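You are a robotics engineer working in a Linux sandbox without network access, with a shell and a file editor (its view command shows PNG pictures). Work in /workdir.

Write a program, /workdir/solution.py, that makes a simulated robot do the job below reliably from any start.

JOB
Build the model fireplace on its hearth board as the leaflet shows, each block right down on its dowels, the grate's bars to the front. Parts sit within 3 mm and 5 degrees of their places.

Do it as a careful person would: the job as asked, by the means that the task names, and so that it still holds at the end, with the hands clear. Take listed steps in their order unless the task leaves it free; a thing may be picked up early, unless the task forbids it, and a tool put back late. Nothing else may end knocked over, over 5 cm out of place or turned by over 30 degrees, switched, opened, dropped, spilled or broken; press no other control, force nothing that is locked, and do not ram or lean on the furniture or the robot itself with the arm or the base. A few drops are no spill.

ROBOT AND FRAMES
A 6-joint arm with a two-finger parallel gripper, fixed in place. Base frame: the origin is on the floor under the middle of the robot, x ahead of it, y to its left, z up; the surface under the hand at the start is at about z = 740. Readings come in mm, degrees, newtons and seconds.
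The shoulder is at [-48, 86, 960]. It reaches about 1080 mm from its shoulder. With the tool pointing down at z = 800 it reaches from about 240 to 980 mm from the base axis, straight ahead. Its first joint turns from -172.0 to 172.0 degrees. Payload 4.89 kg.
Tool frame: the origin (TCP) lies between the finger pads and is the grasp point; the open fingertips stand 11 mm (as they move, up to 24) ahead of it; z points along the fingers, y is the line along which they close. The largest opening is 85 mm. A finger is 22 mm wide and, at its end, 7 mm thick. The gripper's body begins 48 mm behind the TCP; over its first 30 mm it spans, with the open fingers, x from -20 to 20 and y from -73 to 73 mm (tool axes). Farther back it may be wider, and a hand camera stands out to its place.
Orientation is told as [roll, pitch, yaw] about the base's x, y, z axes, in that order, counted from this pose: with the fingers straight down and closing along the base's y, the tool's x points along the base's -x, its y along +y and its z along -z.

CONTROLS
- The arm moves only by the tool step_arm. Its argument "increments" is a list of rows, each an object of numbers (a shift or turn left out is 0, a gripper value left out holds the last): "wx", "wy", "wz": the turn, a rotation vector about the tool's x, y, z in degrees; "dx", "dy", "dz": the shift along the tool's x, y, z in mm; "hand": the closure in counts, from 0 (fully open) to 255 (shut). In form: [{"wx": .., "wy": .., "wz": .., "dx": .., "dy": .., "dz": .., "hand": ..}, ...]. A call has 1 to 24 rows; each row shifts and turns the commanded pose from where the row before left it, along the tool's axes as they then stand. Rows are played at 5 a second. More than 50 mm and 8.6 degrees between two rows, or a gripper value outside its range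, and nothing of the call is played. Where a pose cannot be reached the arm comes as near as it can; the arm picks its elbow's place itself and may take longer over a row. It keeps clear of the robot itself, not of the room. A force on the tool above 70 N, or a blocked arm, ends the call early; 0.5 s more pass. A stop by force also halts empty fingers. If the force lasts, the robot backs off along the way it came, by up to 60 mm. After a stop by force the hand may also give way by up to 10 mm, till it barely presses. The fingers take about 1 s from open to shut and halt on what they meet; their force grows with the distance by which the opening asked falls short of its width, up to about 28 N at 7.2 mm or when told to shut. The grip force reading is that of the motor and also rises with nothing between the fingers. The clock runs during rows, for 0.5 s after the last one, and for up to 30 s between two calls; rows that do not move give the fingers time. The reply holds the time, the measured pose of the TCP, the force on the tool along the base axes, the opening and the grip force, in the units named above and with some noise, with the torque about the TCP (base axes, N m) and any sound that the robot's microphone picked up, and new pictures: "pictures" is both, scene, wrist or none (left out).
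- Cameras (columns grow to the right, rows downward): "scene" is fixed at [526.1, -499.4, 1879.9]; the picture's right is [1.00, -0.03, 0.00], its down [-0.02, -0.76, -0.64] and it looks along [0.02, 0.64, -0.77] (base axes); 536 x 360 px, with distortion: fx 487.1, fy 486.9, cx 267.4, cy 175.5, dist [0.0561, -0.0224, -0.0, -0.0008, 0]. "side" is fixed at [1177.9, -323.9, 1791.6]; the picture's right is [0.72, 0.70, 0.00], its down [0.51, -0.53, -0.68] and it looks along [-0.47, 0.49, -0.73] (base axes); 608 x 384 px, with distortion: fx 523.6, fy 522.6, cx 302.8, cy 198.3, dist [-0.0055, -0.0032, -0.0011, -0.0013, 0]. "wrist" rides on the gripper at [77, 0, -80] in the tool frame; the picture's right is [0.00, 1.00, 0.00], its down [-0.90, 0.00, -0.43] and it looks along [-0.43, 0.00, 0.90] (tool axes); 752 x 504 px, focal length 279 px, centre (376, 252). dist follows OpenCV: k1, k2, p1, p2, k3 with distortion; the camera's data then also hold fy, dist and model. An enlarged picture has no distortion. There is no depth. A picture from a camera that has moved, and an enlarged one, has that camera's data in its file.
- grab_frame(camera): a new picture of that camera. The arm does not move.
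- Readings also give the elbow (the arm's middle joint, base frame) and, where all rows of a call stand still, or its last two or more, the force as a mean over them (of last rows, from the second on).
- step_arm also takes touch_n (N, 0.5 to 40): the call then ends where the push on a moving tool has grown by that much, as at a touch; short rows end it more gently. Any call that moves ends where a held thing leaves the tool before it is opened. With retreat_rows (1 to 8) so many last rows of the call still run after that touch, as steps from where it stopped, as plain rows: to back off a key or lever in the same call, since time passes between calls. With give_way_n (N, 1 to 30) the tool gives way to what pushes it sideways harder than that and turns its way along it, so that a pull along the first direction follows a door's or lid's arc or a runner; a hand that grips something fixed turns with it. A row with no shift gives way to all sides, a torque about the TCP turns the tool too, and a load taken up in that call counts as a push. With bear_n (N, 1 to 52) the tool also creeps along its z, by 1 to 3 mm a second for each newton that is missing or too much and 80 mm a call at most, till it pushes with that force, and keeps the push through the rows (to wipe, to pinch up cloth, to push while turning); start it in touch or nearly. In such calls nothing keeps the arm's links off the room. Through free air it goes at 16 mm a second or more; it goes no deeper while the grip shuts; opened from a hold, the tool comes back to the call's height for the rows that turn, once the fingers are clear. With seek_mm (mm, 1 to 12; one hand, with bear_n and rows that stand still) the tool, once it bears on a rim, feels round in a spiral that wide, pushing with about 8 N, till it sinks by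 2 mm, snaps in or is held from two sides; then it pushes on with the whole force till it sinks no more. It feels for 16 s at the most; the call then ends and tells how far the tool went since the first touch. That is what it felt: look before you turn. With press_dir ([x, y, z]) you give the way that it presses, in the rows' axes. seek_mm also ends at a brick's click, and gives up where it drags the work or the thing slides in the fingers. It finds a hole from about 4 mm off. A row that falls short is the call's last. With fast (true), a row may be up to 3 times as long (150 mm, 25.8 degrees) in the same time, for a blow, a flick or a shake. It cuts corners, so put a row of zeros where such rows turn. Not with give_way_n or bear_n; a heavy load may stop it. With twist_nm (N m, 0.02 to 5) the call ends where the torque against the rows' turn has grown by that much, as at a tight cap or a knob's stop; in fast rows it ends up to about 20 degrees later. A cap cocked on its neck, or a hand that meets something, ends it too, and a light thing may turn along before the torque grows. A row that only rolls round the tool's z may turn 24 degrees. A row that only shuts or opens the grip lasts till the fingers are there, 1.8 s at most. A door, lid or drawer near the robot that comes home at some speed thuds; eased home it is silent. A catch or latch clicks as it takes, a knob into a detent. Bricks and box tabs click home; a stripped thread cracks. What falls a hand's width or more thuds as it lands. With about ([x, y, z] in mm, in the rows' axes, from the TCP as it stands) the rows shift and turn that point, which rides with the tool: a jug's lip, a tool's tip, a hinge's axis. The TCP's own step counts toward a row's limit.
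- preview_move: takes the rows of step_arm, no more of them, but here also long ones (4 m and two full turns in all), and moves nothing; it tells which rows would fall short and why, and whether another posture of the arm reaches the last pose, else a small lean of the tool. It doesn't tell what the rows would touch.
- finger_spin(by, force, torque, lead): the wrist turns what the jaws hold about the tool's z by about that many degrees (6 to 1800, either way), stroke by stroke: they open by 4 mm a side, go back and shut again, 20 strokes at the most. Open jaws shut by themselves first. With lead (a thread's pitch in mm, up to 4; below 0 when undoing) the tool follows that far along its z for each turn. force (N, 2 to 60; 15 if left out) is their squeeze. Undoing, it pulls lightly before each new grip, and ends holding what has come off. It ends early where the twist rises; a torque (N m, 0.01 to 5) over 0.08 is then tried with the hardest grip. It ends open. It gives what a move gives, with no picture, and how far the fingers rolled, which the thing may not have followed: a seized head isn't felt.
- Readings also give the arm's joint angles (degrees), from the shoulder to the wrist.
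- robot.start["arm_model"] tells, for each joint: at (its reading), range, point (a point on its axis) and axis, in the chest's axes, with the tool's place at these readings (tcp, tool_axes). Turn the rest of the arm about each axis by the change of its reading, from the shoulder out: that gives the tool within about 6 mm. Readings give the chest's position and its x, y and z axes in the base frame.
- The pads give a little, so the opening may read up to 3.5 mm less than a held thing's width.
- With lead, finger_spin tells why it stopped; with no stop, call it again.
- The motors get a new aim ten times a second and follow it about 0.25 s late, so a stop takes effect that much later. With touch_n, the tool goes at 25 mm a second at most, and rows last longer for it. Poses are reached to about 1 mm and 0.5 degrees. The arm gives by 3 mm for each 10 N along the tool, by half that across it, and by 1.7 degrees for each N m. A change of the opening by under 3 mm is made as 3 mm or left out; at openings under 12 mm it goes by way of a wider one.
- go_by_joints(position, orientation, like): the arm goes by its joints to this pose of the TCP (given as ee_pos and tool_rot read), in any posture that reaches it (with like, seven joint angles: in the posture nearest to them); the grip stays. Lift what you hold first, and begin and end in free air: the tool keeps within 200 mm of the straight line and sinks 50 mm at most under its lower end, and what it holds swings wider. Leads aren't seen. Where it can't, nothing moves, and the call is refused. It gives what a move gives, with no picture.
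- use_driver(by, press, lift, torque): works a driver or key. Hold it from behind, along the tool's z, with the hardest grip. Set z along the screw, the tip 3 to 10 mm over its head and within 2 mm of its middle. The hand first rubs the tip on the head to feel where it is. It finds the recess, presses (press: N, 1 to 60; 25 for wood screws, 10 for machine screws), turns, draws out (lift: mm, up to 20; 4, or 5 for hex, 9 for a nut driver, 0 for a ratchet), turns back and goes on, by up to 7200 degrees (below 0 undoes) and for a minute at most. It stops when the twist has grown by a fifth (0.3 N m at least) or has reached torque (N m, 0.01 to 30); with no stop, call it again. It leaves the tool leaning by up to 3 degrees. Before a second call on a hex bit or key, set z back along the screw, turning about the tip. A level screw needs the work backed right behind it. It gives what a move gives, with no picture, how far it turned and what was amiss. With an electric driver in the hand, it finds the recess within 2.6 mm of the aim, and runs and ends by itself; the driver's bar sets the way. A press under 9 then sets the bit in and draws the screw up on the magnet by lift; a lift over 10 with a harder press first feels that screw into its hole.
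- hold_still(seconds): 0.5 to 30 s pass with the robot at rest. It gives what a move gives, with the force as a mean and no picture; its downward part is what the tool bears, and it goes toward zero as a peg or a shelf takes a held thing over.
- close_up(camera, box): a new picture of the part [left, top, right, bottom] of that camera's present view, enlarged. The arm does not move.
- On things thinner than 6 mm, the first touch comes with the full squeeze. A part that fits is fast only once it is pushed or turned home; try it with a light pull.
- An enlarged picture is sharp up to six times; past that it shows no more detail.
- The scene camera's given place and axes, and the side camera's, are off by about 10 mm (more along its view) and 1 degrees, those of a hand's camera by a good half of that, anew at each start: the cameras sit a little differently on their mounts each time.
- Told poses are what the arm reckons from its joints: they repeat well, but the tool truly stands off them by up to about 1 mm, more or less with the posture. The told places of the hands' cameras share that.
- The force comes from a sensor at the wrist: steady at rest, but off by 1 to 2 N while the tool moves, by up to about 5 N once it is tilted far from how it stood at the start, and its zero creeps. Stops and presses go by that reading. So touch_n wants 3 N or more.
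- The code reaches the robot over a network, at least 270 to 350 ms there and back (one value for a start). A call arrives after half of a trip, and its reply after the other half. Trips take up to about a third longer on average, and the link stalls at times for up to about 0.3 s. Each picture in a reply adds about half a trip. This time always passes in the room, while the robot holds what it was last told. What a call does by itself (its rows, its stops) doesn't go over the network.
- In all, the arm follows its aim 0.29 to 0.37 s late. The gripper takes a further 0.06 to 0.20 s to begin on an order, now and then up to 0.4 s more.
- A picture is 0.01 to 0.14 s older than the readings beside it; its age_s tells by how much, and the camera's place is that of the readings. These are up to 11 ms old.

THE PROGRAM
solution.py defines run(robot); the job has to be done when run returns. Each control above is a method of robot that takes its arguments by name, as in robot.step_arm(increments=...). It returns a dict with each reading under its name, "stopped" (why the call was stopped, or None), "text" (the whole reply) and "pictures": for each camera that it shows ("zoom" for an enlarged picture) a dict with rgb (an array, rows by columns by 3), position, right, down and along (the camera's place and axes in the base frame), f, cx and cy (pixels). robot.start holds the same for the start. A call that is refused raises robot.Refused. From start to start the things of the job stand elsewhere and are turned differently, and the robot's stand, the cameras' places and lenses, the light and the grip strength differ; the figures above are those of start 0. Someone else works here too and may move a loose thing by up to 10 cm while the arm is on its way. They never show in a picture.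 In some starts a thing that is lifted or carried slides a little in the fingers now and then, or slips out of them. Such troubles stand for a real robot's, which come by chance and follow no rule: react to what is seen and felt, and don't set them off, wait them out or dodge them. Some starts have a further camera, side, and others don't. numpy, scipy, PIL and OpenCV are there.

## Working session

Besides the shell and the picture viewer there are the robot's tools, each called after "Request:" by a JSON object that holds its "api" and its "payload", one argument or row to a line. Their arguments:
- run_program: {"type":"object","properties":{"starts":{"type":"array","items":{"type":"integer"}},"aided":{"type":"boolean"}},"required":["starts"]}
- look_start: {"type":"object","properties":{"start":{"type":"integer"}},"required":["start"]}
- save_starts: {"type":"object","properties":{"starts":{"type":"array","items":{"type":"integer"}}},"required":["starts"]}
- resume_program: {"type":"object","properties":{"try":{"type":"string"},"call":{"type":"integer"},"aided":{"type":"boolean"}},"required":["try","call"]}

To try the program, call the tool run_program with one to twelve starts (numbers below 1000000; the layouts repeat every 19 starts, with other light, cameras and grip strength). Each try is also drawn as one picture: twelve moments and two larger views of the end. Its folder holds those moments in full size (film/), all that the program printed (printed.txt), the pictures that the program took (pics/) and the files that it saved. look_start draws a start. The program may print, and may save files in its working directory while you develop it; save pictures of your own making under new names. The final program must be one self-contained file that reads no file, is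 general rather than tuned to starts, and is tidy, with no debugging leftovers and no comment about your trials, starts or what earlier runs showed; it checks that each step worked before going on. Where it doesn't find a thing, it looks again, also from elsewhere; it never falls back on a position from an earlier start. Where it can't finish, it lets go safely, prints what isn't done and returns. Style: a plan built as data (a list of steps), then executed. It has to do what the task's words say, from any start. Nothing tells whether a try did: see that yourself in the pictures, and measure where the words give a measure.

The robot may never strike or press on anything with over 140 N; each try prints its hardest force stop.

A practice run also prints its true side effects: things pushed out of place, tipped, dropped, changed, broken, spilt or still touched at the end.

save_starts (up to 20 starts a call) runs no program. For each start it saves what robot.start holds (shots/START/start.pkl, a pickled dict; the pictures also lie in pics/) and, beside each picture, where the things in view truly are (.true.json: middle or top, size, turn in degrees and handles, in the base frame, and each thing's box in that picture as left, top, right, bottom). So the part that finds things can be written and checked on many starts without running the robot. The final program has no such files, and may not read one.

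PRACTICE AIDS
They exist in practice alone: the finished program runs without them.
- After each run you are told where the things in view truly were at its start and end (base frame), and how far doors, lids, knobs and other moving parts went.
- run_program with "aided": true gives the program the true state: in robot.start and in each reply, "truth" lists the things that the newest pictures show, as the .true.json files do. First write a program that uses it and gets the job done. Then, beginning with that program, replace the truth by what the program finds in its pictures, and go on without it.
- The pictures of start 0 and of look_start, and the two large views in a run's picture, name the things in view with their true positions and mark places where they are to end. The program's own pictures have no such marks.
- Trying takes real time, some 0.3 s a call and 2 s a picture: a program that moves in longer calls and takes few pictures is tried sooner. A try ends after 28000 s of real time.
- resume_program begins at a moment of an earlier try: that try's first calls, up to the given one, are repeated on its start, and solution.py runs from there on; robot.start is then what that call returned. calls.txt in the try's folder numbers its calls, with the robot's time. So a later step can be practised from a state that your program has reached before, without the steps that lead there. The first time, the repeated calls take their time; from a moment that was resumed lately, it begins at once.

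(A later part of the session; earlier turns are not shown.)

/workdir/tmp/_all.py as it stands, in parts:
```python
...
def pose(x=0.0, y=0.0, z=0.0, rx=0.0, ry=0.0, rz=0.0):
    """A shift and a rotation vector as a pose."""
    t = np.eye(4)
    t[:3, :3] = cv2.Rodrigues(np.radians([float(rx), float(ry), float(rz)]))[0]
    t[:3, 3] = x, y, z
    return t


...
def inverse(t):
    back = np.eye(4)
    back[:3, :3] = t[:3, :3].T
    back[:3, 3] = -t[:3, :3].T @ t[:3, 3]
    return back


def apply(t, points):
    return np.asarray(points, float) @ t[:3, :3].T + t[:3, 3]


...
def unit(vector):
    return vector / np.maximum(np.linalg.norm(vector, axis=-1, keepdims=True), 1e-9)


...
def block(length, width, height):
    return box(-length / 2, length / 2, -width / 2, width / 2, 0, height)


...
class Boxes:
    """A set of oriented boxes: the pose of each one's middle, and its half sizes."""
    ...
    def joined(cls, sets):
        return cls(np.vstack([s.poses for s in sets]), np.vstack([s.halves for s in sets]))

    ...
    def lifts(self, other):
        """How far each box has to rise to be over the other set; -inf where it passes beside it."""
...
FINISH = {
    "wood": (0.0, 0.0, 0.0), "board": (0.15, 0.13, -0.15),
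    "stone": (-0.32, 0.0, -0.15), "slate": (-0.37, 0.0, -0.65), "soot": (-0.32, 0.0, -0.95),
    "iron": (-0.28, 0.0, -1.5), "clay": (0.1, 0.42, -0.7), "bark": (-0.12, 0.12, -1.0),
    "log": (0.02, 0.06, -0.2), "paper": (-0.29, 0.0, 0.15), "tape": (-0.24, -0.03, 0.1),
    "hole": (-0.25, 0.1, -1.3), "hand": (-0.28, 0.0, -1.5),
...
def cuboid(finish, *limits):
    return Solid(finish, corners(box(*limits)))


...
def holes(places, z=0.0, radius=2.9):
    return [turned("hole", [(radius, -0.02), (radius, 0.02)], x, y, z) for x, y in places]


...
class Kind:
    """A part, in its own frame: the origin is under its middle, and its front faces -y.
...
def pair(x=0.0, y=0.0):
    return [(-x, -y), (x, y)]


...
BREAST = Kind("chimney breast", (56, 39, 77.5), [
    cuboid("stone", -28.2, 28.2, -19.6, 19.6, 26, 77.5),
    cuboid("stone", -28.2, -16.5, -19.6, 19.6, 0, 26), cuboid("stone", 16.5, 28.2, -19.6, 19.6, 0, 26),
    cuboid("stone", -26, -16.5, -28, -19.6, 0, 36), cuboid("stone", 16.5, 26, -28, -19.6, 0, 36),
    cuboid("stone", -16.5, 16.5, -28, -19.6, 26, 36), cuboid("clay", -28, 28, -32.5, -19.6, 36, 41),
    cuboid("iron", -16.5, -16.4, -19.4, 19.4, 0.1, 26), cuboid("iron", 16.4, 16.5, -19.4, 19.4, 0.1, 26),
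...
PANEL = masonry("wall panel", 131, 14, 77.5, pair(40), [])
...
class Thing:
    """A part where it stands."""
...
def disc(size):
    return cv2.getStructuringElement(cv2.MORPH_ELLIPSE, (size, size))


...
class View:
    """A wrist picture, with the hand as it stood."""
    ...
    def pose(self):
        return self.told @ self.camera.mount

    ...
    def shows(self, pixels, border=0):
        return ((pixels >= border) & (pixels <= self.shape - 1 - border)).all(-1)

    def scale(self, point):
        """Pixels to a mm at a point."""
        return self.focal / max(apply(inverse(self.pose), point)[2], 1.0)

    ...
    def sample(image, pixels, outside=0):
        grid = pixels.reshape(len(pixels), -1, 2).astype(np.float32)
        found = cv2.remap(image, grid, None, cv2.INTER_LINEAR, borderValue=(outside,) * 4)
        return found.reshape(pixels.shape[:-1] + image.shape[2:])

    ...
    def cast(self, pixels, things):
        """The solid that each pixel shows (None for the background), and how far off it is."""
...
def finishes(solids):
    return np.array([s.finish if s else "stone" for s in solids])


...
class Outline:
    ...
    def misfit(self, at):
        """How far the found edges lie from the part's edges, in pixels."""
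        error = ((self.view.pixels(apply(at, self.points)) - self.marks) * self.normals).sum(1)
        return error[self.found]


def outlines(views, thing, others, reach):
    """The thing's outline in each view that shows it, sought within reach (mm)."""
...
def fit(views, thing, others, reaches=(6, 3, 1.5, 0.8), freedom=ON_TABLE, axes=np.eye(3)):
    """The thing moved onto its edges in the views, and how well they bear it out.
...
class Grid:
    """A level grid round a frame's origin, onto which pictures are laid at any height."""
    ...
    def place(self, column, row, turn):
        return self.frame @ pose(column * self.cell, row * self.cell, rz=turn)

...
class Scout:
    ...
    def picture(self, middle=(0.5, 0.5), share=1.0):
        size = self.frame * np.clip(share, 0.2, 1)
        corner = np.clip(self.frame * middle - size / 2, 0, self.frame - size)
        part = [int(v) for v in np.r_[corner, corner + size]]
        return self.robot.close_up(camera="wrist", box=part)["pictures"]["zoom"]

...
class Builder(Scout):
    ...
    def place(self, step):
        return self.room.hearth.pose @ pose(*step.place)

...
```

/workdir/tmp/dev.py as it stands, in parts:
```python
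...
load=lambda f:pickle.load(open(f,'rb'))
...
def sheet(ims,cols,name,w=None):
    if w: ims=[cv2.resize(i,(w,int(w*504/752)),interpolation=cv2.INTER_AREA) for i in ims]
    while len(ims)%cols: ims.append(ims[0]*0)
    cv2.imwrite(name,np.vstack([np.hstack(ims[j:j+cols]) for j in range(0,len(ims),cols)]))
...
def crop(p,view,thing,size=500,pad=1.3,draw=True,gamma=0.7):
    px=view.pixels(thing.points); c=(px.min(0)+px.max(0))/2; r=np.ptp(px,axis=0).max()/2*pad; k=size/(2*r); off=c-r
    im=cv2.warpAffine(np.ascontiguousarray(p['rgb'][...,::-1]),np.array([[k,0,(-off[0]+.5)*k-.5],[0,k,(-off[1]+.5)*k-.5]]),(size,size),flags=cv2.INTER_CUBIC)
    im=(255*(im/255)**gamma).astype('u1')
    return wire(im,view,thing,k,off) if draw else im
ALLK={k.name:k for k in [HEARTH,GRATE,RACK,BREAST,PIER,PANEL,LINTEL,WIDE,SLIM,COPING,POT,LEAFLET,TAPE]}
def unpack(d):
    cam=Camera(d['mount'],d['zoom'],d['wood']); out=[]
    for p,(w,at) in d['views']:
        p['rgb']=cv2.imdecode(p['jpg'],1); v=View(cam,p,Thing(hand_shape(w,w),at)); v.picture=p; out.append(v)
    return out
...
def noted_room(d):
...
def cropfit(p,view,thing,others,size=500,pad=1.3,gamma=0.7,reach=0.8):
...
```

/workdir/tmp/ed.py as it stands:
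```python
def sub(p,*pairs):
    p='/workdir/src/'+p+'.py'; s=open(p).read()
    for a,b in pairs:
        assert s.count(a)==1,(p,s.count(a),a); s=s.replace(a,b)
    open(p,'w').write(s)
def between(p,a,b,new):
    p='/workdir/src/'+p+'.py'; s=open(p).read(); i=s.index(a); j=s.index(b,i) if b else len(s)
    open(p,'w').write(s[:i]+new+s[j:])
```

```bash
cd /workdir; cat > tmp/t30.py <<'EOF'
exec(open('/workdir/tmp/dev.py').read())
def evidence(view, kind, things, stride=4):
    rows, cols = np.mgrid[0:view.shape[1]:stride, 0:view.shape[0]:stride]
    solids, depth = view.cast(np.c_[cols.ravel(), rows.ravel()].astype(float), things)
    colour = cv2.GaussianBlur(view.colour,(0,0),stride/2)[::stride, ::stride].reshape(-1, 3)
    like = lambda f: np.exp(-0.5 * np.square((colour - f) / [0.1, 0.07, 0.55]).sum(-1))
    names = finishes(solids)
    known = like(np.array([FINISH[n] for n in names]))
    own = np.max([like(FINISH[s.finish]) for s in kind.solids if s.finish not in ('wood','hole','log')],axis=0)
    odds = (own - known) / (own + known + 0.05)
    odds[np.isin(names, ['hand','paper']) | np.isinf(depth)] = 0
    return odds.reshape(rows.shape), depth.reshape(rows.shape)
if __name__=='__main__':
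  ims=[]
  for f in sys.argv[1:]:
    d=load(glob.glob(f'runs/{f}/n*_lost.pkl')[0]); vs=unpack(d); room=noted_room(d); kind=ALLK[d['kind']]
    things=[t for t in room.things(room.walls) if t.kind.name!='clutter']
    for v in vs[:3]:
        t0=time.time(); o,_=evidence(v,kind,things); print(time.time()-t0)
        ims+=[v.picture['rgb'][...,::-1], cv2.resize(cv2.cvtColor(np.uint8(127+127*o),cv2.COLOR_GRAY2BGR),(752,504))]
  sheet(ims,6,'tmp/o.png',300)
EOF
python3 tmp/t30.py 019_start3 019_start9 019_start13 019_start14 | tr '\n' ' '
```

```text
0.3049616813659668 0.28342485427856445 0.22760248184204102 0.31898999214172363 0.32268834114074707 0.3196721076965332 0.32146453857421875 0.26456117630004883 0.09205245971679688 0.12467694282531738 0.17366909980773926 0.2186734676361084 
```

View /workdir/tmp/o.png

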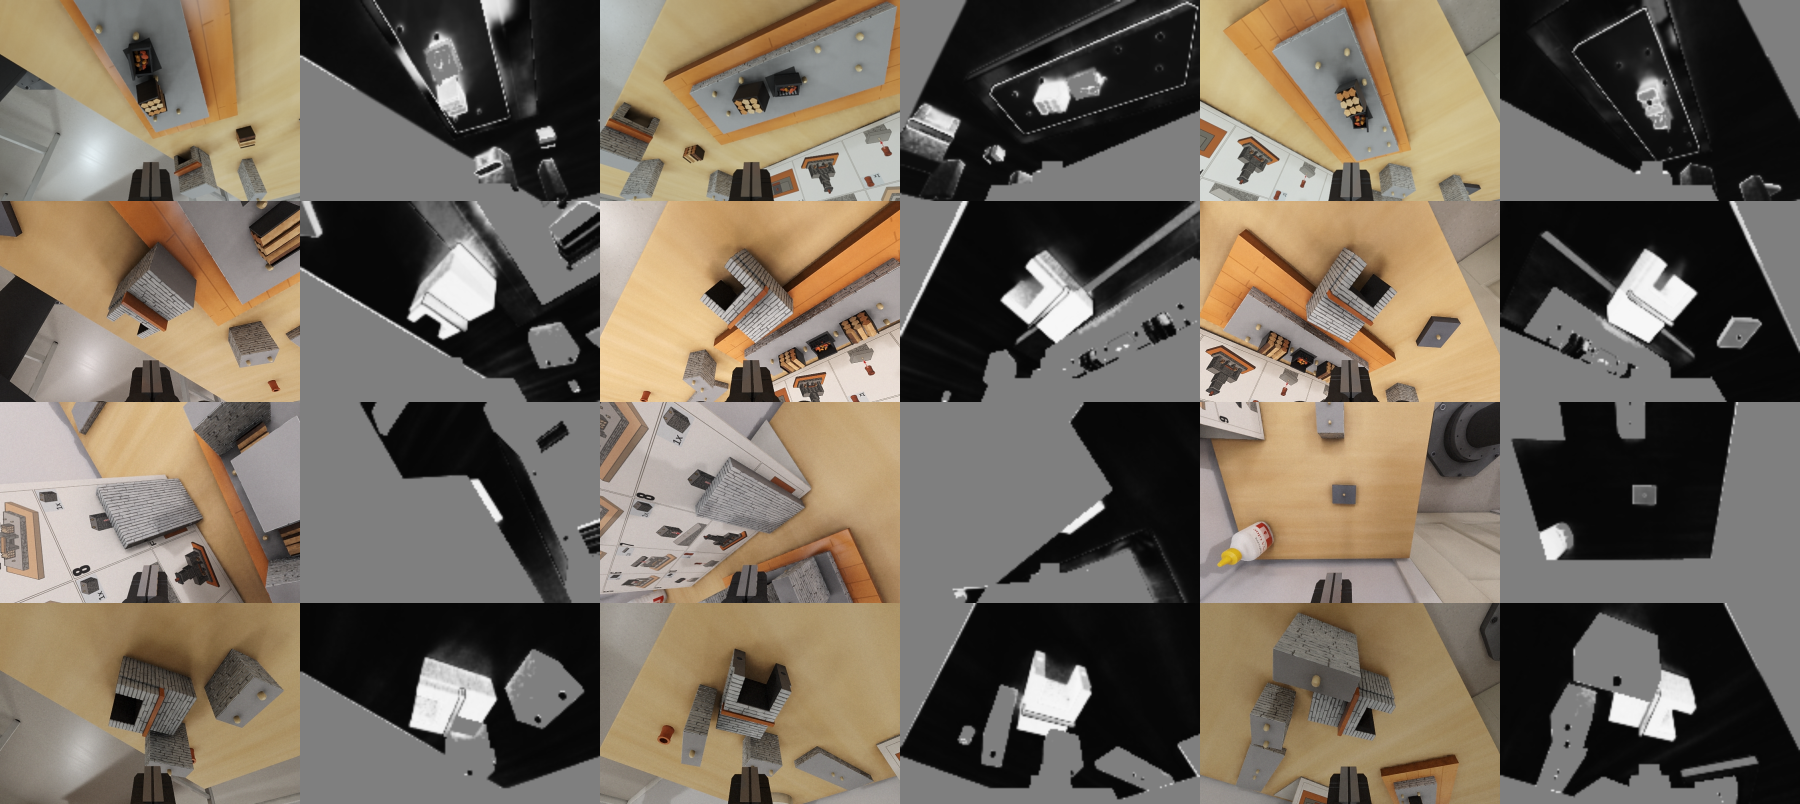

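```bash
cd /workdir
cat > src/47_fallen.py <<'EOF'
class Fall:
    """The search for a part that has fallen anyhow: many poses, each dropped on what is there, tried on the views."""

    STRIDE = 4

    def __init__(self, views, known, kind, centre):
        self.views, self.kind, self.centre = views, kind, centre
        self.maps = [self.evidence(view, known) for view in views]
        self.grid = Grid(pose(*centre[:2]), 400, 400, 4.0)
        cells = [self.grid.place(column, row, 0) for row, column in np.ndindex(self.grid.shape)]
        ground = Boxes(cells, np.zeros((len(cells), 3))).lifts(Boxes.joined([t.boxes for t in known]))
        self.ground = cv2.erode(np.float32(np.maximum(ground, known[0].pose[2, 3])).reshape(self.grid.shape), disc(3))
        marks = np.array(list(itertools.product((-1, -0.8, -0.4, 0, 0.4, 0.8, 1), repeat=3)))
        marks = marks[np.isin((np.abs(marks) == 1).sum(1), (1, 2))]
        self.points, self.outward = marks * kind.size / 2, np.trunc(marks)
        spans = np.where(self.outward, 1, np.array(kind.size) / 5)
        on_edge = np.abs(self.outward).sum(1) == 2
        self.along = (self.outward == 0) * on_edge[:, None]
        self.area, self.length = spans.prod(1) * ~on_edge, spans.prod(1) * on_edge

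    def evidence(self, view, known):
        """Coarse maps: how much more it looks like the part than like what is known there, how far that is, edges."""
        rows, columns = np.mgrid[0:view.shape[1]:self.STRIDE, 0:view.shape[0]:self.STRIDE]
        solids, depth = view.cast(np.c_[columns.ravel(), rows.ravel()].astype(float), known)
        names = finishes(solids)
        colour = cv2.blur(view.colour, (self.STRIDE,) * 2)[rows, columns].reshape(-1, 3)

        def like(finish):
            return np.exp(-0.5 * np.square((colour - finish) / [0.1, 0.07, 0.55]).sum(1))

        usual = like([FINISH[name] for name in names])
        own = np.max([like(FINISH[s.finish]) for s in self.kind.solids if s.finish not in ("wood", "log", "hole")], 0)
        odds = (own - usual) / (own + usual + 0.05) * (np.isfinite(depth) & ~np.isin(names, ("hand", "paper")))
        edges = cv2.GaussianBlur(view.edges(2.0), (0, 0), 2.0)[rows, columns]
        return np.float32(np.dstack([odds.reshape(rows.shape), np.minimum(depth, 2000).reshape(rows.shape), edges]))

    def dropped(self, poses):
        """Poses of the part's middle, each let down till it touches."""
        points = self.points @ poses[:, :3, :3].transpose(0, 2, 1) + poses[:, None, :3, 3]
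        cells = apply(inverse(self.grid.frame), points)[..., :2] / self.grid.cell
        poses[:, 2, 3] += (View.sample(self.ground, cells.round()) - points[..., 2]).max(1)
        return poses

    def scores(self, poses):
        """For each pose, how much of the part's faces and edges the views bear out."""
        turns, total = poses[:, :3, :3].transpose(0, 2, 1), 0
        points = self.points @ turns + poses[:, None, :3, 3]
        for view, maps in zip(self.views, self.maps):
            sight = view.pose[:3, 3] - points
            distance = np.linalg.norm(sight, axis=2)
            facing = (sight @ poses[:, :3, :3] * self.outward).max(2) / distance
            pixels = view.pixels(points)
            odds, depth, *edge = np.moveaxis(View.sample(maps, pixels / self.STRIDE), 2, 0)
            x, y = np.moveaxis(unit(view.pixels(points + self.along @ turns) - pixels), 2, 0)
            lined = edge[0] * (y * y - x * x) - edge[1] * 2 * x * y
            seen = (facing > 0) & (distance < depth + 6)
            total = total + (seen * facing * odds) @ self.area + EDGE_W * (seen * lined) @ self.length
        return total

    def best(self, count):
        """The likeliest poses of the part, by random steps uphill from many beginnings."""
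        random = np.random.default_rng(0)
        poses = np.tile(pose(*self.centre), (3000, 1, 1))
        poses[:, :3, :3] = Rotation.random(len(poses), random).as_matrix()
        poses[::2, :3, :3] = [(pose(rz=random.uniform(0, 360)) @ rest)[:3, :3]
                              for rest, _ in zip(itertools.cycle(self.kind.all_rests), poses[::2])]
        poses[:, :2, 3] += random.normal(0, SPREAD, (len(poses), 2))
        poses = self.dropped(poses)
        scores = self.scores(poses)
        for keep, step in zip(np.geomspace(160, 3 * count, 24).astype(int), np.geomspace(9, 1, 24)):
            poses = poses[np.argsort(-scores)[:keep]]
            steps = random.normal(0, step, (800 // keep, keep, 6)) * (random.random((800 // keep, keep, 6)) < 0.5)
            steps[0] = 0
            tried = np.tile(poses, (len(steps), 1, 1))
            tried[:, :3, :3] = Rotation.from_rotvec(1.5 * steps[..., 3:].reshape(-1, 3), True).as_matrix() @ tried[:, :3, :3]
            tried[:, :3, 3] += steps[..., :3].reshape(-1, 3)
            tried = self.dropped(tried)
            scores = self.scores(tried).reshape(len(steps), keep)
            poses, scores = tried.reshape(-1, keep, 4, 4)[scores.argmax(0), np.arange(keep)], scores.max(0)
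        self.top = np.sort(scores)[::-1]
        return [at @ pose(*-self.kind.body.mean(0)) for at in poses[np.argsort(-scores)[:count]]]


EDGE_W, SPREAD = 8, 25
EOF
cat > tmp/t31.py <<'EOF'
exec(open('/workdir/tmp/dev.py').read())
ims=[]
for f in sys.argv[1:]:
    d=load(glob.glob(f'runs/{f}/n*_lost.pkl')[0]); vs=unpack(d); room=noted_room(d); kind=ALLK[d['kind']]; c=d['pose'][:3,3]
    things=[t for t in room.things(room.walls) if t.kind.name!='clutter']
    views=sorted([v for v in vs if v.shows(v.pixels(c),5)],key=lambda v:-v.scale(c))[:6]
    t0=time.time(); F=Fall(views,things,kind,c+[20,-20,0]); t1=time.time(); B=F.best(6); t2=time.time()
    print(f,kind.name,'%.1f %.1f'%(t1-t0,t2-t1),F.top[:8].round())
    for at in B:
        th=Thing(kind,at); g,s=fit(views[:4],th,things,(8,5,3,1.5,1),(10,10,10,10,10,10))
        print('   ',th.middle-c,at[2,:3],'fit %.2f'%s,g.middle-c,g.pose[2,:3])
    ims+=[crop(v.picture,v,Thing(kind,B[0]),260) for v in views[:4]]
sheet(ims,8,'tmp/o.png')
EOF
python3 tmp/t31.py 019_start3 019_start9 019_start13 019_start14
```

```text
019_start3 log rack 1.9 5.2 [7475. 7473. 7460. 7459. 7458. 7453. 7449. 7449.]
    [ 0.35 -0.74  0.16] [ 0.35  0.94 -0.  ] fit 0.67 [ 0.12 -0.72  0.34] [ 0.32  0.95 -0.02]
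    [ 0.54 -0.88  0.19] [-0.35  0.94 -0.  ] fit 0.53 [ 1.02 -0.26  0.57] [-0.34  0.94 -0.  ]
    [ 0.45 -0.74 -0.38] [ 0.29 -0.96  0.01] fit 0.52 [ 1.04 -0.29  0.54] [ 0.34 -0.94 -0.  ]
    [ 0.38 -0.66 -0.2 ] [-0.31  0.95 -0.02] fit 0.52 [ 1.05 -0.32  0.54] [-0.33  0.94 -0.  ]
    [ 0.38 -0.81 -0.48] [-0.28 -0.96 -0.01] fit 0.62 [ 0.1  -0.7   0.38] [-0.31 -0.95 -0.03]
    [ 0.39 -0.9  -0.44] [ 0.29  0.96 -0.01] fit 0.65 [ 0.15 -0.73  0.34] [ 0.32  0.95 -0.02]
019_start9 chimney breast 2.3 4.8 [30114. 30096. 30091. 30079. 30074. 30072. 30042. 30020.]
    [ 1.56  1.1  -6.13] [ 0.02 -0.95  0.3 ] fit 0.58 [ 1.82  1.7  -5.94] [ 0.03 -0.97  0.24]
    [ 1.57  1.2  -6.06] [ 0.02  0.95 -0.31] fit 0.35 [ 1.62  1.39 -6.06] [ 0.03  0.95 -0.31]
    [ 1.43  1.36 -5.86] [ 0.03  0.95 -0.31] fit 0.36 [ 1.67  1.4  -6.03] [ 0.02  0.95 -0.31]
    [ 1.44  1.08 -5.83] [ 0.04  0.95 -0.31] fit 0.34 [ 1.64  1.37 -6.04] [ 0.03  0.95 -0.31]
    [ 1.25  1.45 -5.7 ] [ 0.04  0.95 -0.31] fit 0.35 [ 1.65  1.43 -6.08] [ 0.03  0.95 -0.32]
    [ 1.42  1.31 -5.96] [ 0.04  0.95 -0.3 ] fit 0.35 [ 1.66  1.42 -6.12] [ 0.03  0.95 -0.32]
019_start13 wall panel 1.6 4.0 [17438. 17412. 17401. 17391. 17376. 17365. 17361. 17359.]
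    [0.98 0.51 0.69] [ 0.95 -0.32 -0.01] fit 0.53 [ 1.58  1.45 -1.83] [ 0.94 -0.33  0.02]
    [1.03 0.29 0.7 ] [-0.95  0.32 -0.01] fit 0.45 [ 1.19  1.69 -1.  ] [-0.94  0.33 -0.01]
    [1.13 0.58 0.84] [-0.95  0.32 -0.01] fit 0.44 [ 0.93  1.94 -2.38] [-0.95  0.32 -0.01]
    [0.94 0.58 0.65] [-0.95  0.33 -0.01] fit 0.42 [ 0.81  2.1  -2.7 ] [-0.95  0.32 -0.01]
    [1.02 0.3  0.89] [0.95 0.32 0.01] fit 0.52 [0.43 0.51 0.27] [0.95 0.31 0.01]
    [0.73 0.42 0.49] [-0.94 -0.33  0.01] fit 0.52 [0.32 0.44 0.66] [-0.95 -0.31  0.  ]
019_start14 chimney breast 1.7 4.6 [27733. 27721. 27721. 27719. 27701. 27695. 27680. 27678.]
    [ 0.16  0.18 -4.82] [ 0.01 -1.   -0.04] fit 0.35 [ 0.65 -0.05 -6.51] [ 0.   -1.    0.03]
    [ 0.07  0.13 -5.  ] [ 0.02 -1.   -0.03] fit 0.35 [ 0.68  0.01 -6.51] [ 0.   -1.    0.03]
    [ 0.21 -0.02 -4.78] [-0.01  1.   -0.04] fit 0.35 [-0.36  0.36 -6.27] [ 0.    1.   -0.02]
    [ 0.09 -0.   -5.06] [0.01 1.   0.03] fit 0.53 [ 0.07  0.3  -6.03] [-0.    1.   -0.01]
    [ 0.14  0.15 -4.71] [-0.02  1.   -0.04] fit 0.36 [-0.09  0.31 -6.44] [ 0.    1.   -0.02]
    [ 0.21 -0.02 -4.89] [-0.   -1.    0.04] fit 0.50 [ 0.75 -0.02 -5.95] [ 0.   -1.   -0.05]
```

View /workdir/tmp/o.png

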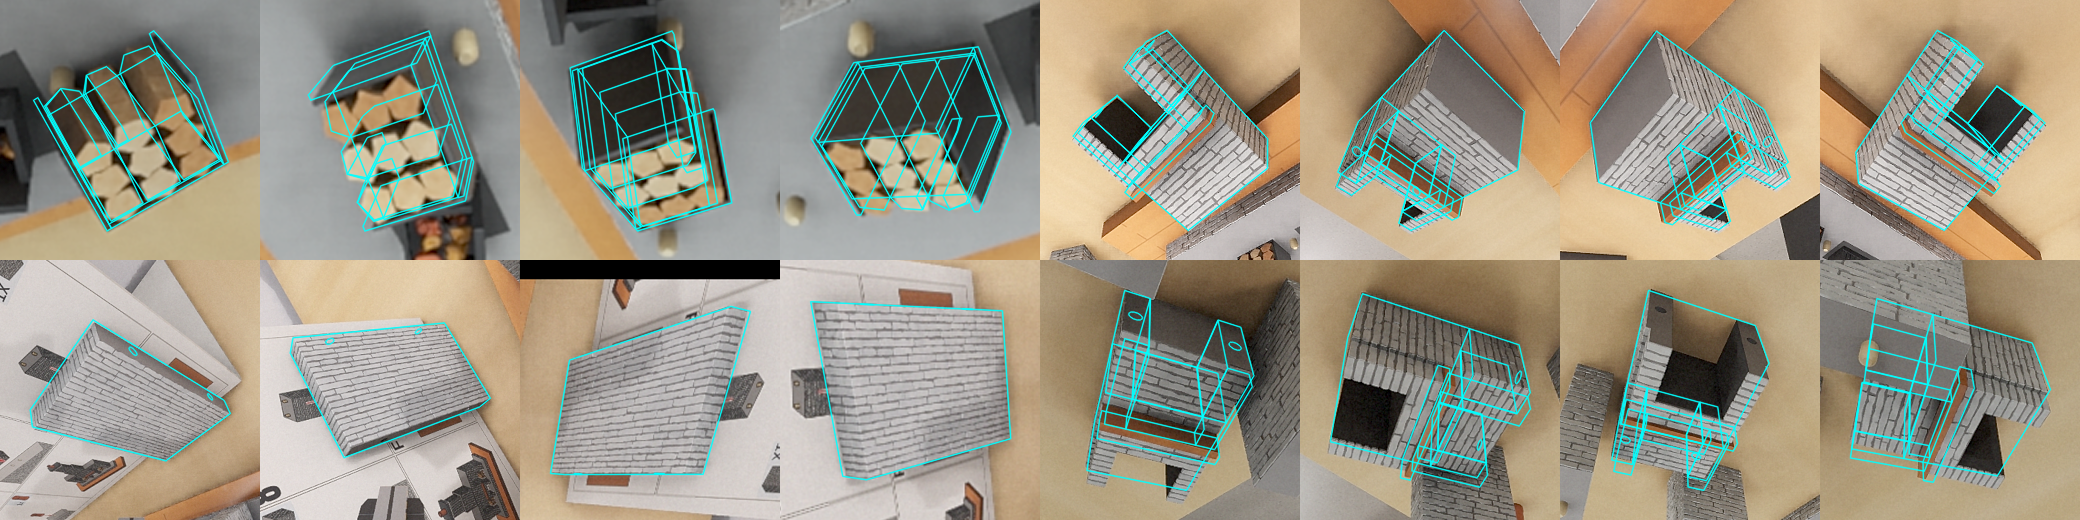

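```bash
cd /workdir; cat > tmp/t31.py <<'EOF'
exec(open('/workdir/tmp/dev.py').read())
ims=[]
CUBE=[np.block([[r,np.zeros((3,1))],[np.zeros((1,3)),1]]) for r in Rotation.create_group('O').as_matrix()]
for f in sys.argv[1:]:
    d=load(glob.glob(f'runs/{f}/n*_lost.pkl')[0]); vs=unpack(d); room=noted_room(d); kind=ALLK[d['kind']]; c=d['pose'][:3,3]
    things=[t for t in room.things(room.walls) if t.kind.name!='clutter']
    views=sorted([v for v in vs if v.shows(v.pixels(c),5)],key=lambda v:-v.scale(c))[:6]
    t0=time.time(); F=Fall(views,things,kind,c+[20,-20,0]); t1=time.time(); B=F.best(6); t2=time.time()
    mid=pose(*kind.body.mean(0)); res=[]
    for R in CUBE:
        if np.abs(np.abs(R[:3,:3])@kind.size-kind.size).max()>10: continue
        g,s=fit(views[:4],Thing(kind,B[0]@mid@R@inverse(mid)),things,(4,2,1.5,1),(3,3,3,3,3,3)); res.append((s,g))
    res.sort(key=lambda r:-r[0])
    print(f,kind.name,'%.1f'%(time.time()-t2),[(round(float(s),2),g.pose[2,:3].round(1).tolist()) for s,g in res[:6]])
    ims+=[cropfit(v.picture,v,res[0][1],things,380,pad=1.15,reach=1.5) for v in views[:4]]
sheet(ims,4,'tmp/o.png')
EOF
python3 tmp/t31.py 019_start3 019_start9 019_start13 019_start14
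```

```text
019_start3 log rack 2.9 [(0.68, [0.3, 0.9, -0.0]), (0.61, [-0.3, -0.9, -0.0]), (0.54, [-0.3, 0.9, -0.0]), (0.52, [0.3, -0.9, -0.0]), (0.4, [0.3, -0.1, 0.9]), (0.39, [-0.3, 0.1, -0.9])]
019_start9 chimney breast 0.8 [(0.59, [0.0, -1.0, 0.2]), (0.51, [-0.0, 1.0, 0.3]), (0.36, [0.0, 0.9, -0.3]), (0.35, [-0.0, -1.0, -0.3])]
019_start13 wall panel 0.4 [(0.52, [1.0, 0.3, 0.0]), (0.52, [-1.0, -0.3, 0.0]), (0.5, [-1.0, 0.3, -0.0]), (0.5, [1.0, -0.3, -0.0])]
019_start14 chimney breast 0.5 [(0.51, [0.0, 1.0, -0.0]), (0.48, [0.0, -1.0, -0.0]), (0.36, [0.0, 1.0, -0.0]), (0.33, [-0.0, -1.0, -0.0])]
```

View /workdir/tmp/o.png

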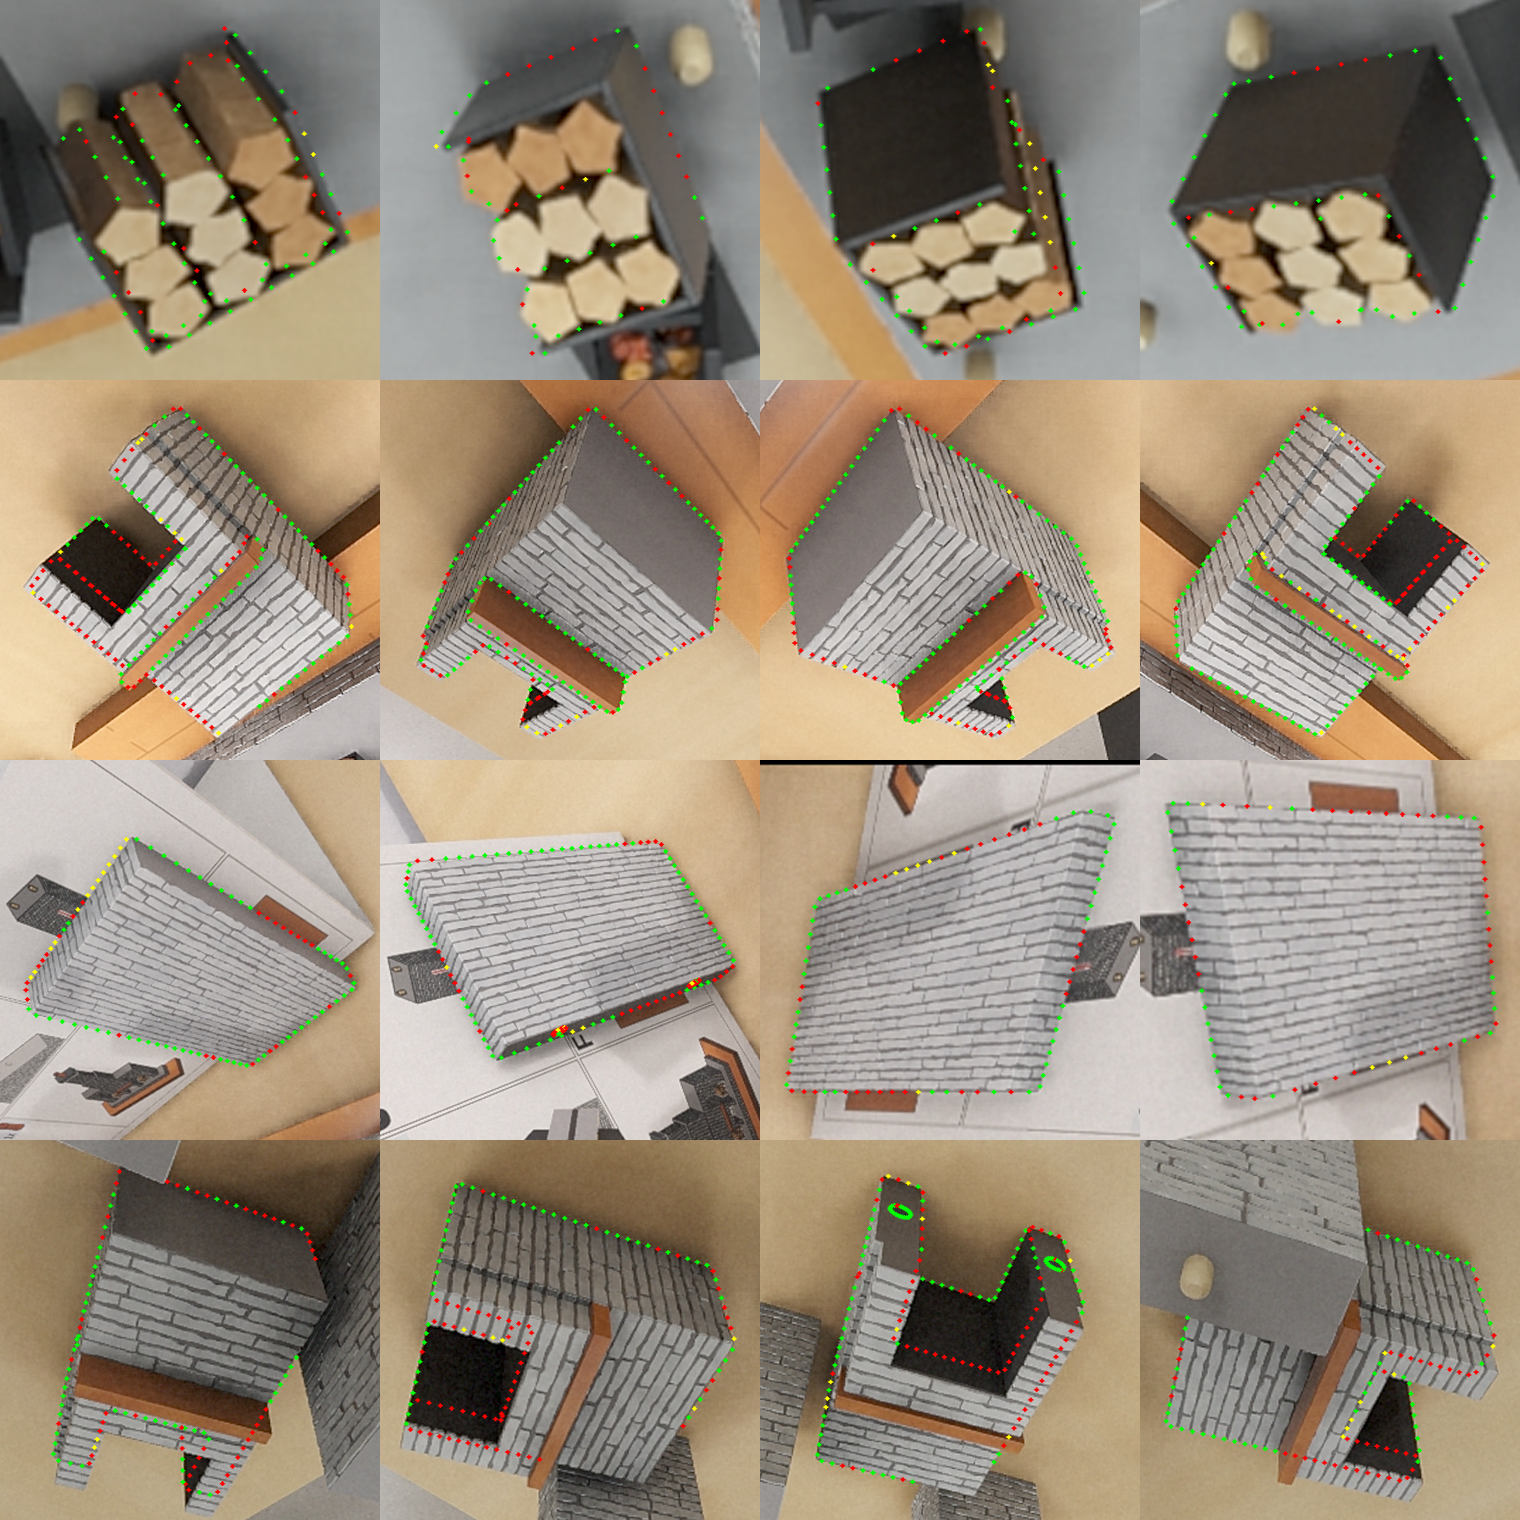

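```bash
cd /workdir; cat > tmp/t32.py <<'EOF'
exec(open('/workdir/tmp/dev.py').read())
d=load(glob.glob('runs/019_start14/n*_lost.pkl')[0]); vs=unpack(d); room=noted_room(d); kind=BREAST; c=d['pose'][:3,3]
things=[t for t in room.things(room.walls) if t.kind.name!='clutter']
views=vs[:4]
try: at=load('tmp/br.pkl')
except Exception:
    B=Fall(views,things,kind,c).best(1); mid=pose(*kind.body.mean(0))
    res=[fit(views,Thing(kind,B[0]@mid@pose(0,0,0,*r)@inverse(mid)),things,(4,2,1.5,1),(3,3,3,3,3,3)) for r in [(0,0,0),(180,0,0),(0,180,0),(0,0,180)]]
    at=max([r for r in res if r[0].pose[2,1]<0],key=lambda r:r[1])[0].pose; pickle.dump(at,open('tmp/br.pkl','wb'))
th,s=fit(views,Thing(kind,at),things,(2,1.5,1),(3,3,3,3,3,3)); print(s,th.pose, th.points[:,2].min()-room.table.pose[2,3])
ims=[crop(v.picture,v,th,800,pad=1.1) for v in views[1:3]]
sheet(ims,2,'tmp/o.png')
EOF
python3 tmp/t32.py
```

```text
0.5078683834048641 [[ -0.31  -0.05   0.95 808.07]
 [ -0.95   0.01  -0.31 -38.97]
 [  0.    -1.    -0.05 761.91]
 [  0.     0.     0.     1.  ]] -1.5609119242207043
```

View /workdir/tmp/o.png

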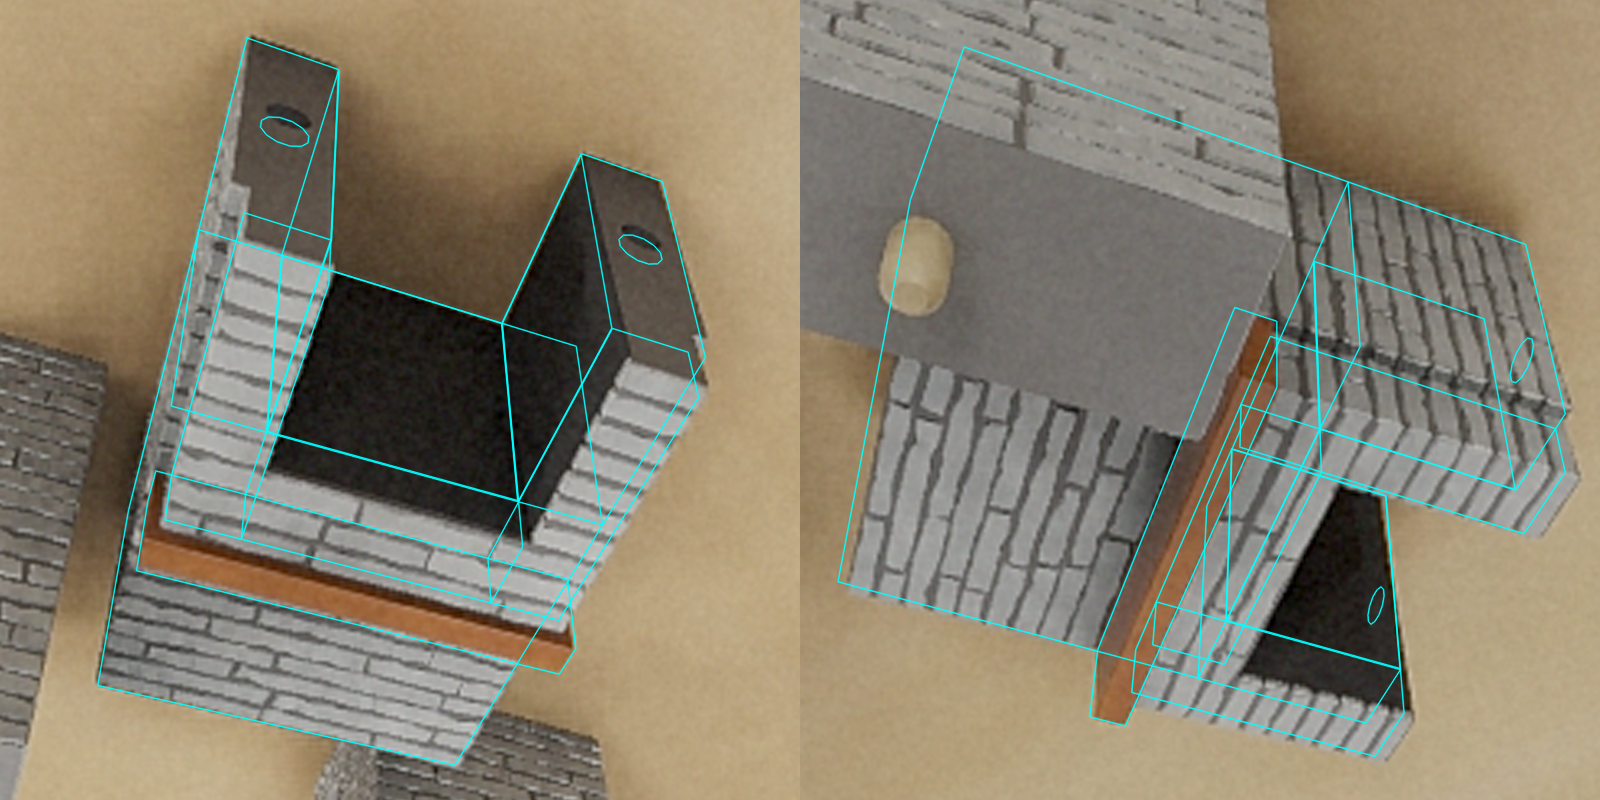

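```bash
cd /workdir; cat > tmp/t33.py <<'EOF'
exec(open('/workdir/tmp/dev.py').read())
def mk(p):
    f,w,o,h,m0,m1,mf,mw,bw,bd,top=p
    return Kind("chimney breast", (56, 39, 77.5), [
    cuboid("stone", -bw, bw, -bd, bd, h, top),
    cuboid("stone", -bw, -o, -bd, bd, 0, h), cuboid("stone", o, bw, -bd, bd, 0, h),
    cuboid("stone", -w, -o, -f, -bd, 0, m0), cuboid("stone", o, w, -f, -bd, 0, m0),
    cuboid("stone", -o, o, -f, -bd, h, m0), cuboid("clay", -mw, mw, -mf, -bd, m0, m1),
    cuboid("iron", -o, -o+.1, -f+.4, bd-.2, 0.1, h), cuboid("iron", o-.1, o, -f+.4, bd-.2, 0.1, h),
    cuboid("iron", -o+.1, o-.1, -f+.4, bd-.2, h-.1, h),
] + holes(pair(22.5)), turns=(0,))
p=np.array([30,27,16.5,27,36,41,32.5,28,28.2,19.6,77.5]); cases=[]
for r in ('14','9'):
    d=load(glob.glob(f'runs/019_start{r}/n*_lost.pkl')[0]); vs=unpack(d)[:4]; room=noted_room(d); c=d['pose'][:3,3]
    things=[t for t in room.things(room.walls) if t.kind.name!='clutter']; kind=mk(p)
    B=Fall(vs,things,kind,c).best(1); mid=pose(*kind.body.mean(0))
    res=[fit(vs,Thing(kind,B[0]@mid@pose(0,0,0,*r)@inverse(mid)),things,(4,2,1.5,1),(3,3,3,3,3,3)) for r in [(0,0,0),(180,0,0),(0,180,0),(0,0,180)]]
    print([round(r[1],2) for r in res])
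    cases.append([vs,max([r for r in res if r[0].pose[2,1]<0],key=lambda r:r[1])[0].pose,things])
def score(p):
    k=mk(p); s=0
    for vs,at,things in cases:
        th=Thing(k,at); seen=outlines(vs,th,things,1.5)
        s+=sum(np.exp(-0.5*(o.misfit(at)/0.9)**2).sum() for o in seen)/sum(len(o.points) for o in seen)
    return s/len(cases)
for it,steps in enumerate([(-2,-1,0,1,2),(-1,-.5,0,.5,1),(-.5,-.25,0,.25,.5),(-.3,0,.3)]):
    for i in range(len(p)):
        sc=[score(p+np.eye(len(p))[i]*s) for s in steps]; p[i]+=steps[int(np.argmax(sc))]
    for c in cases:
        th,s=fit(c[0],Thing(mk(p),c[1]),c[2],(2,1.5,1),(3,3,3,3,3,3)); c[1]=th.pose; print(round(s,2),th.pose[2],end=' ')
    print(p,score(p))
sheet([crop(v.picture,v,Thing(mk(p),c[1]),600,pad=1.1) for c,k in zip(cases,(1,0)) for v in c[0][k:k+1]]+[cropfit(v.picture,v,Thing(mk(p),cases[0][1]),cases[0][2],600,pad=1.1,reach=1.5) for v in cases[0][0][3:]],3,'tmp/o.png')
EOF
python3 tmp/t33.py
```

```text
[np.float64(0.39), np.float64(0.5), np.float64(0.64), np.float64(0.42)]
[np.float64(0.67), np.float64(0.36), np.float64(0.34), np.float64(0.54)]
0.7 [ -0.    -1.    -0.04 760.81] 0.73 [  0.03  -0.97   0.25 760.98] [30.  27.  16.5 25.  36.  41.  32.5 28.  28.2 19.6 77.5] 0.5195134215765191
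0.71 [  0.    -1.    -0.04 760.75] 0.74 [  0.03  -0.97   0.25 760.87] [30.  26.5 16.5 24.5 36.5 41.  33.  28.  28.2 19.6 77.5] 0.576183779188845
0.66 [ -0.    -1.    -0.05 760.91] 0.77 [  0.03  -0.97   0.25 760.89] [30.   26.25 16.75 24.5  36.5  41.   33.   28.   28.2  19.6  77.5 ] 0.5727000591665963
0.68 [ -0.    -1.    -0.05 761.07] 0.77 [  0.03  -0.97   0.26 760.89] [30.   26.25 16.75 24.8  36.5  41.   33.   28.   28.5  19.6  77.5 ] 0.572997005733257
```

View /workdir/tmp/o.png

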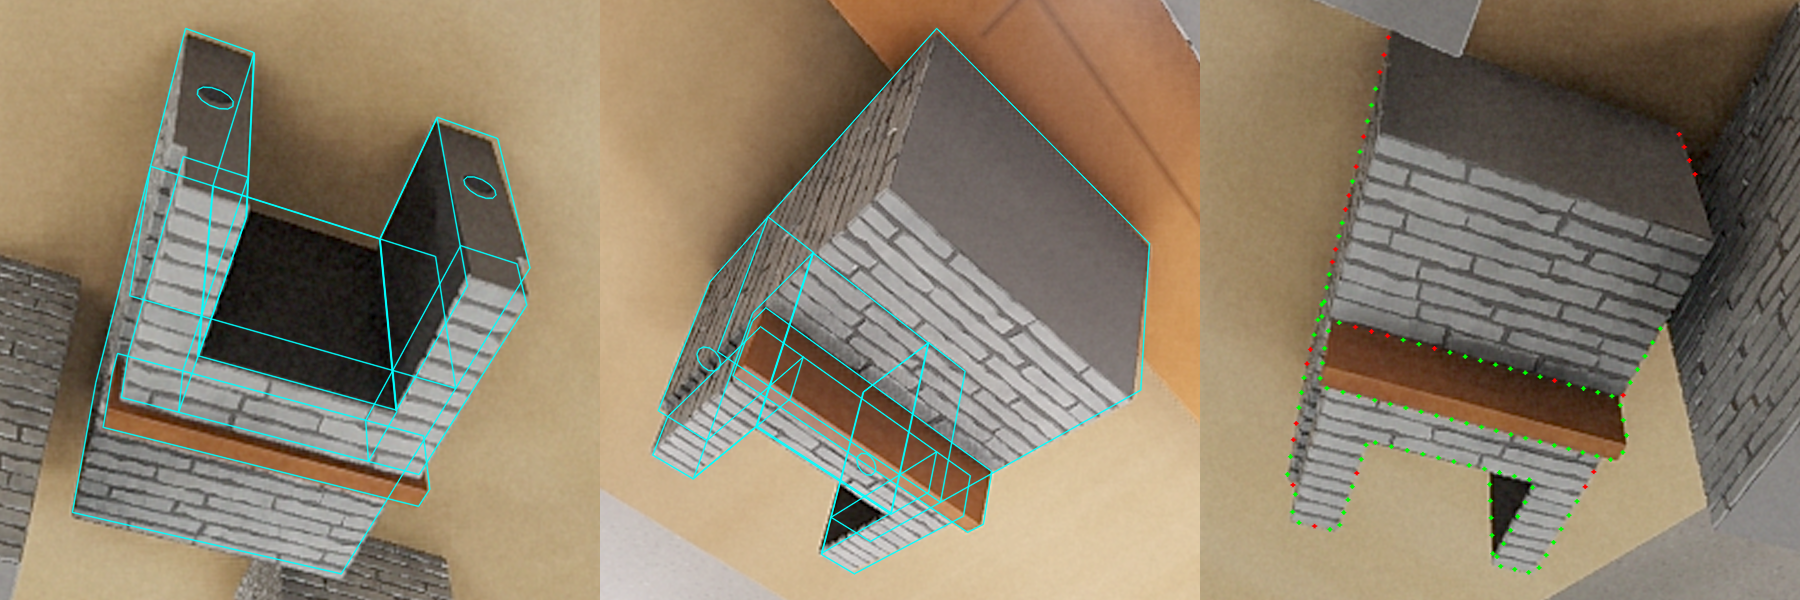

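```bash
cd /workdir; python3 - <<'EOF'
exec(open('tmp/ed.py').read())
between('20_parts','BREAST = Kind(','PIER = masonry','''BREAST = Kind("chimney breast", (56, 39, 77.5), [
    cuboid("stone", -28.3, 28.3, -19.6, 19.6, 26.5, 77.5),
    cuboid("stone", -28.3, -16.7, -19.6, 19.6, 0, 26.5), cuboid("stone", 16.7, 28.3, -19.6, 19.6, 0, 26.5),
    cuboid("stone", -26.3, -16.7, -30, -19.6, 0, 36.5), cuboid("stone", 16.7, 26.3, -30, -19.6, 0, 36.5),
    cuboid("stone", -16.7, 16.7, -30, -19.6, 25, 36.5), cuboid("clay", -28, 28, -32.8, -19.6, 36.5, 41),
    cuboid("iron", -16.7, -16.6, -29.6, 19.4, 0.1, 26.5), cuboid("iron", 16.6, 16.7, -29.6, 19.4, 0.1, 26.5),
    cuboid("iron", -16.6, 16.6, -19.6, 19.4, 26.4, 26.5), cuboid("iron", -16.6, 16.6, -29.6, -19.5, 24.9, 25),
] + holes(pair(22.5)), turns=(0,))
''')
EOF
cat > tmp/t34.py <<'EOF'
exec(open('/workdir/tmp/dev.py').read())
d=load(glob.glob('runs/019_start13/n*_lost.pkl')[0]); vs=unpack(d); room=noted_room(d); kind=PANEL; c=d['pose'][:3,3]
things=[t for t in room.things(room.walls) if t.kind.name!='clutter']
views=sorted([v for v in vs if v.shows(v.pixels(c),5)],key=lambda v:-v.scale(c))[:6]
at=Fall(views,things,kind,c).best(1)[0]; th=Thing(kind,at); print(at[:3,2],[ (v.pose[:3,3]-c)@at[:3,2] for v in views])
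sheet([crop(v.picture,v,th,700,pad=1.05,draw=False,gamma=.5) for v in views[:2]],2,'tmp/o.png')
EOF
python3 tmp/t34.py
```

```text
[ 0.67 -0.74  0.01] [np.float64(109.64417750938816), np.float64(-81.36364042062408), np.float64(55.44090932961707), np.float64(40.222449394322965), np.float64(-115.15812008654308)]
```

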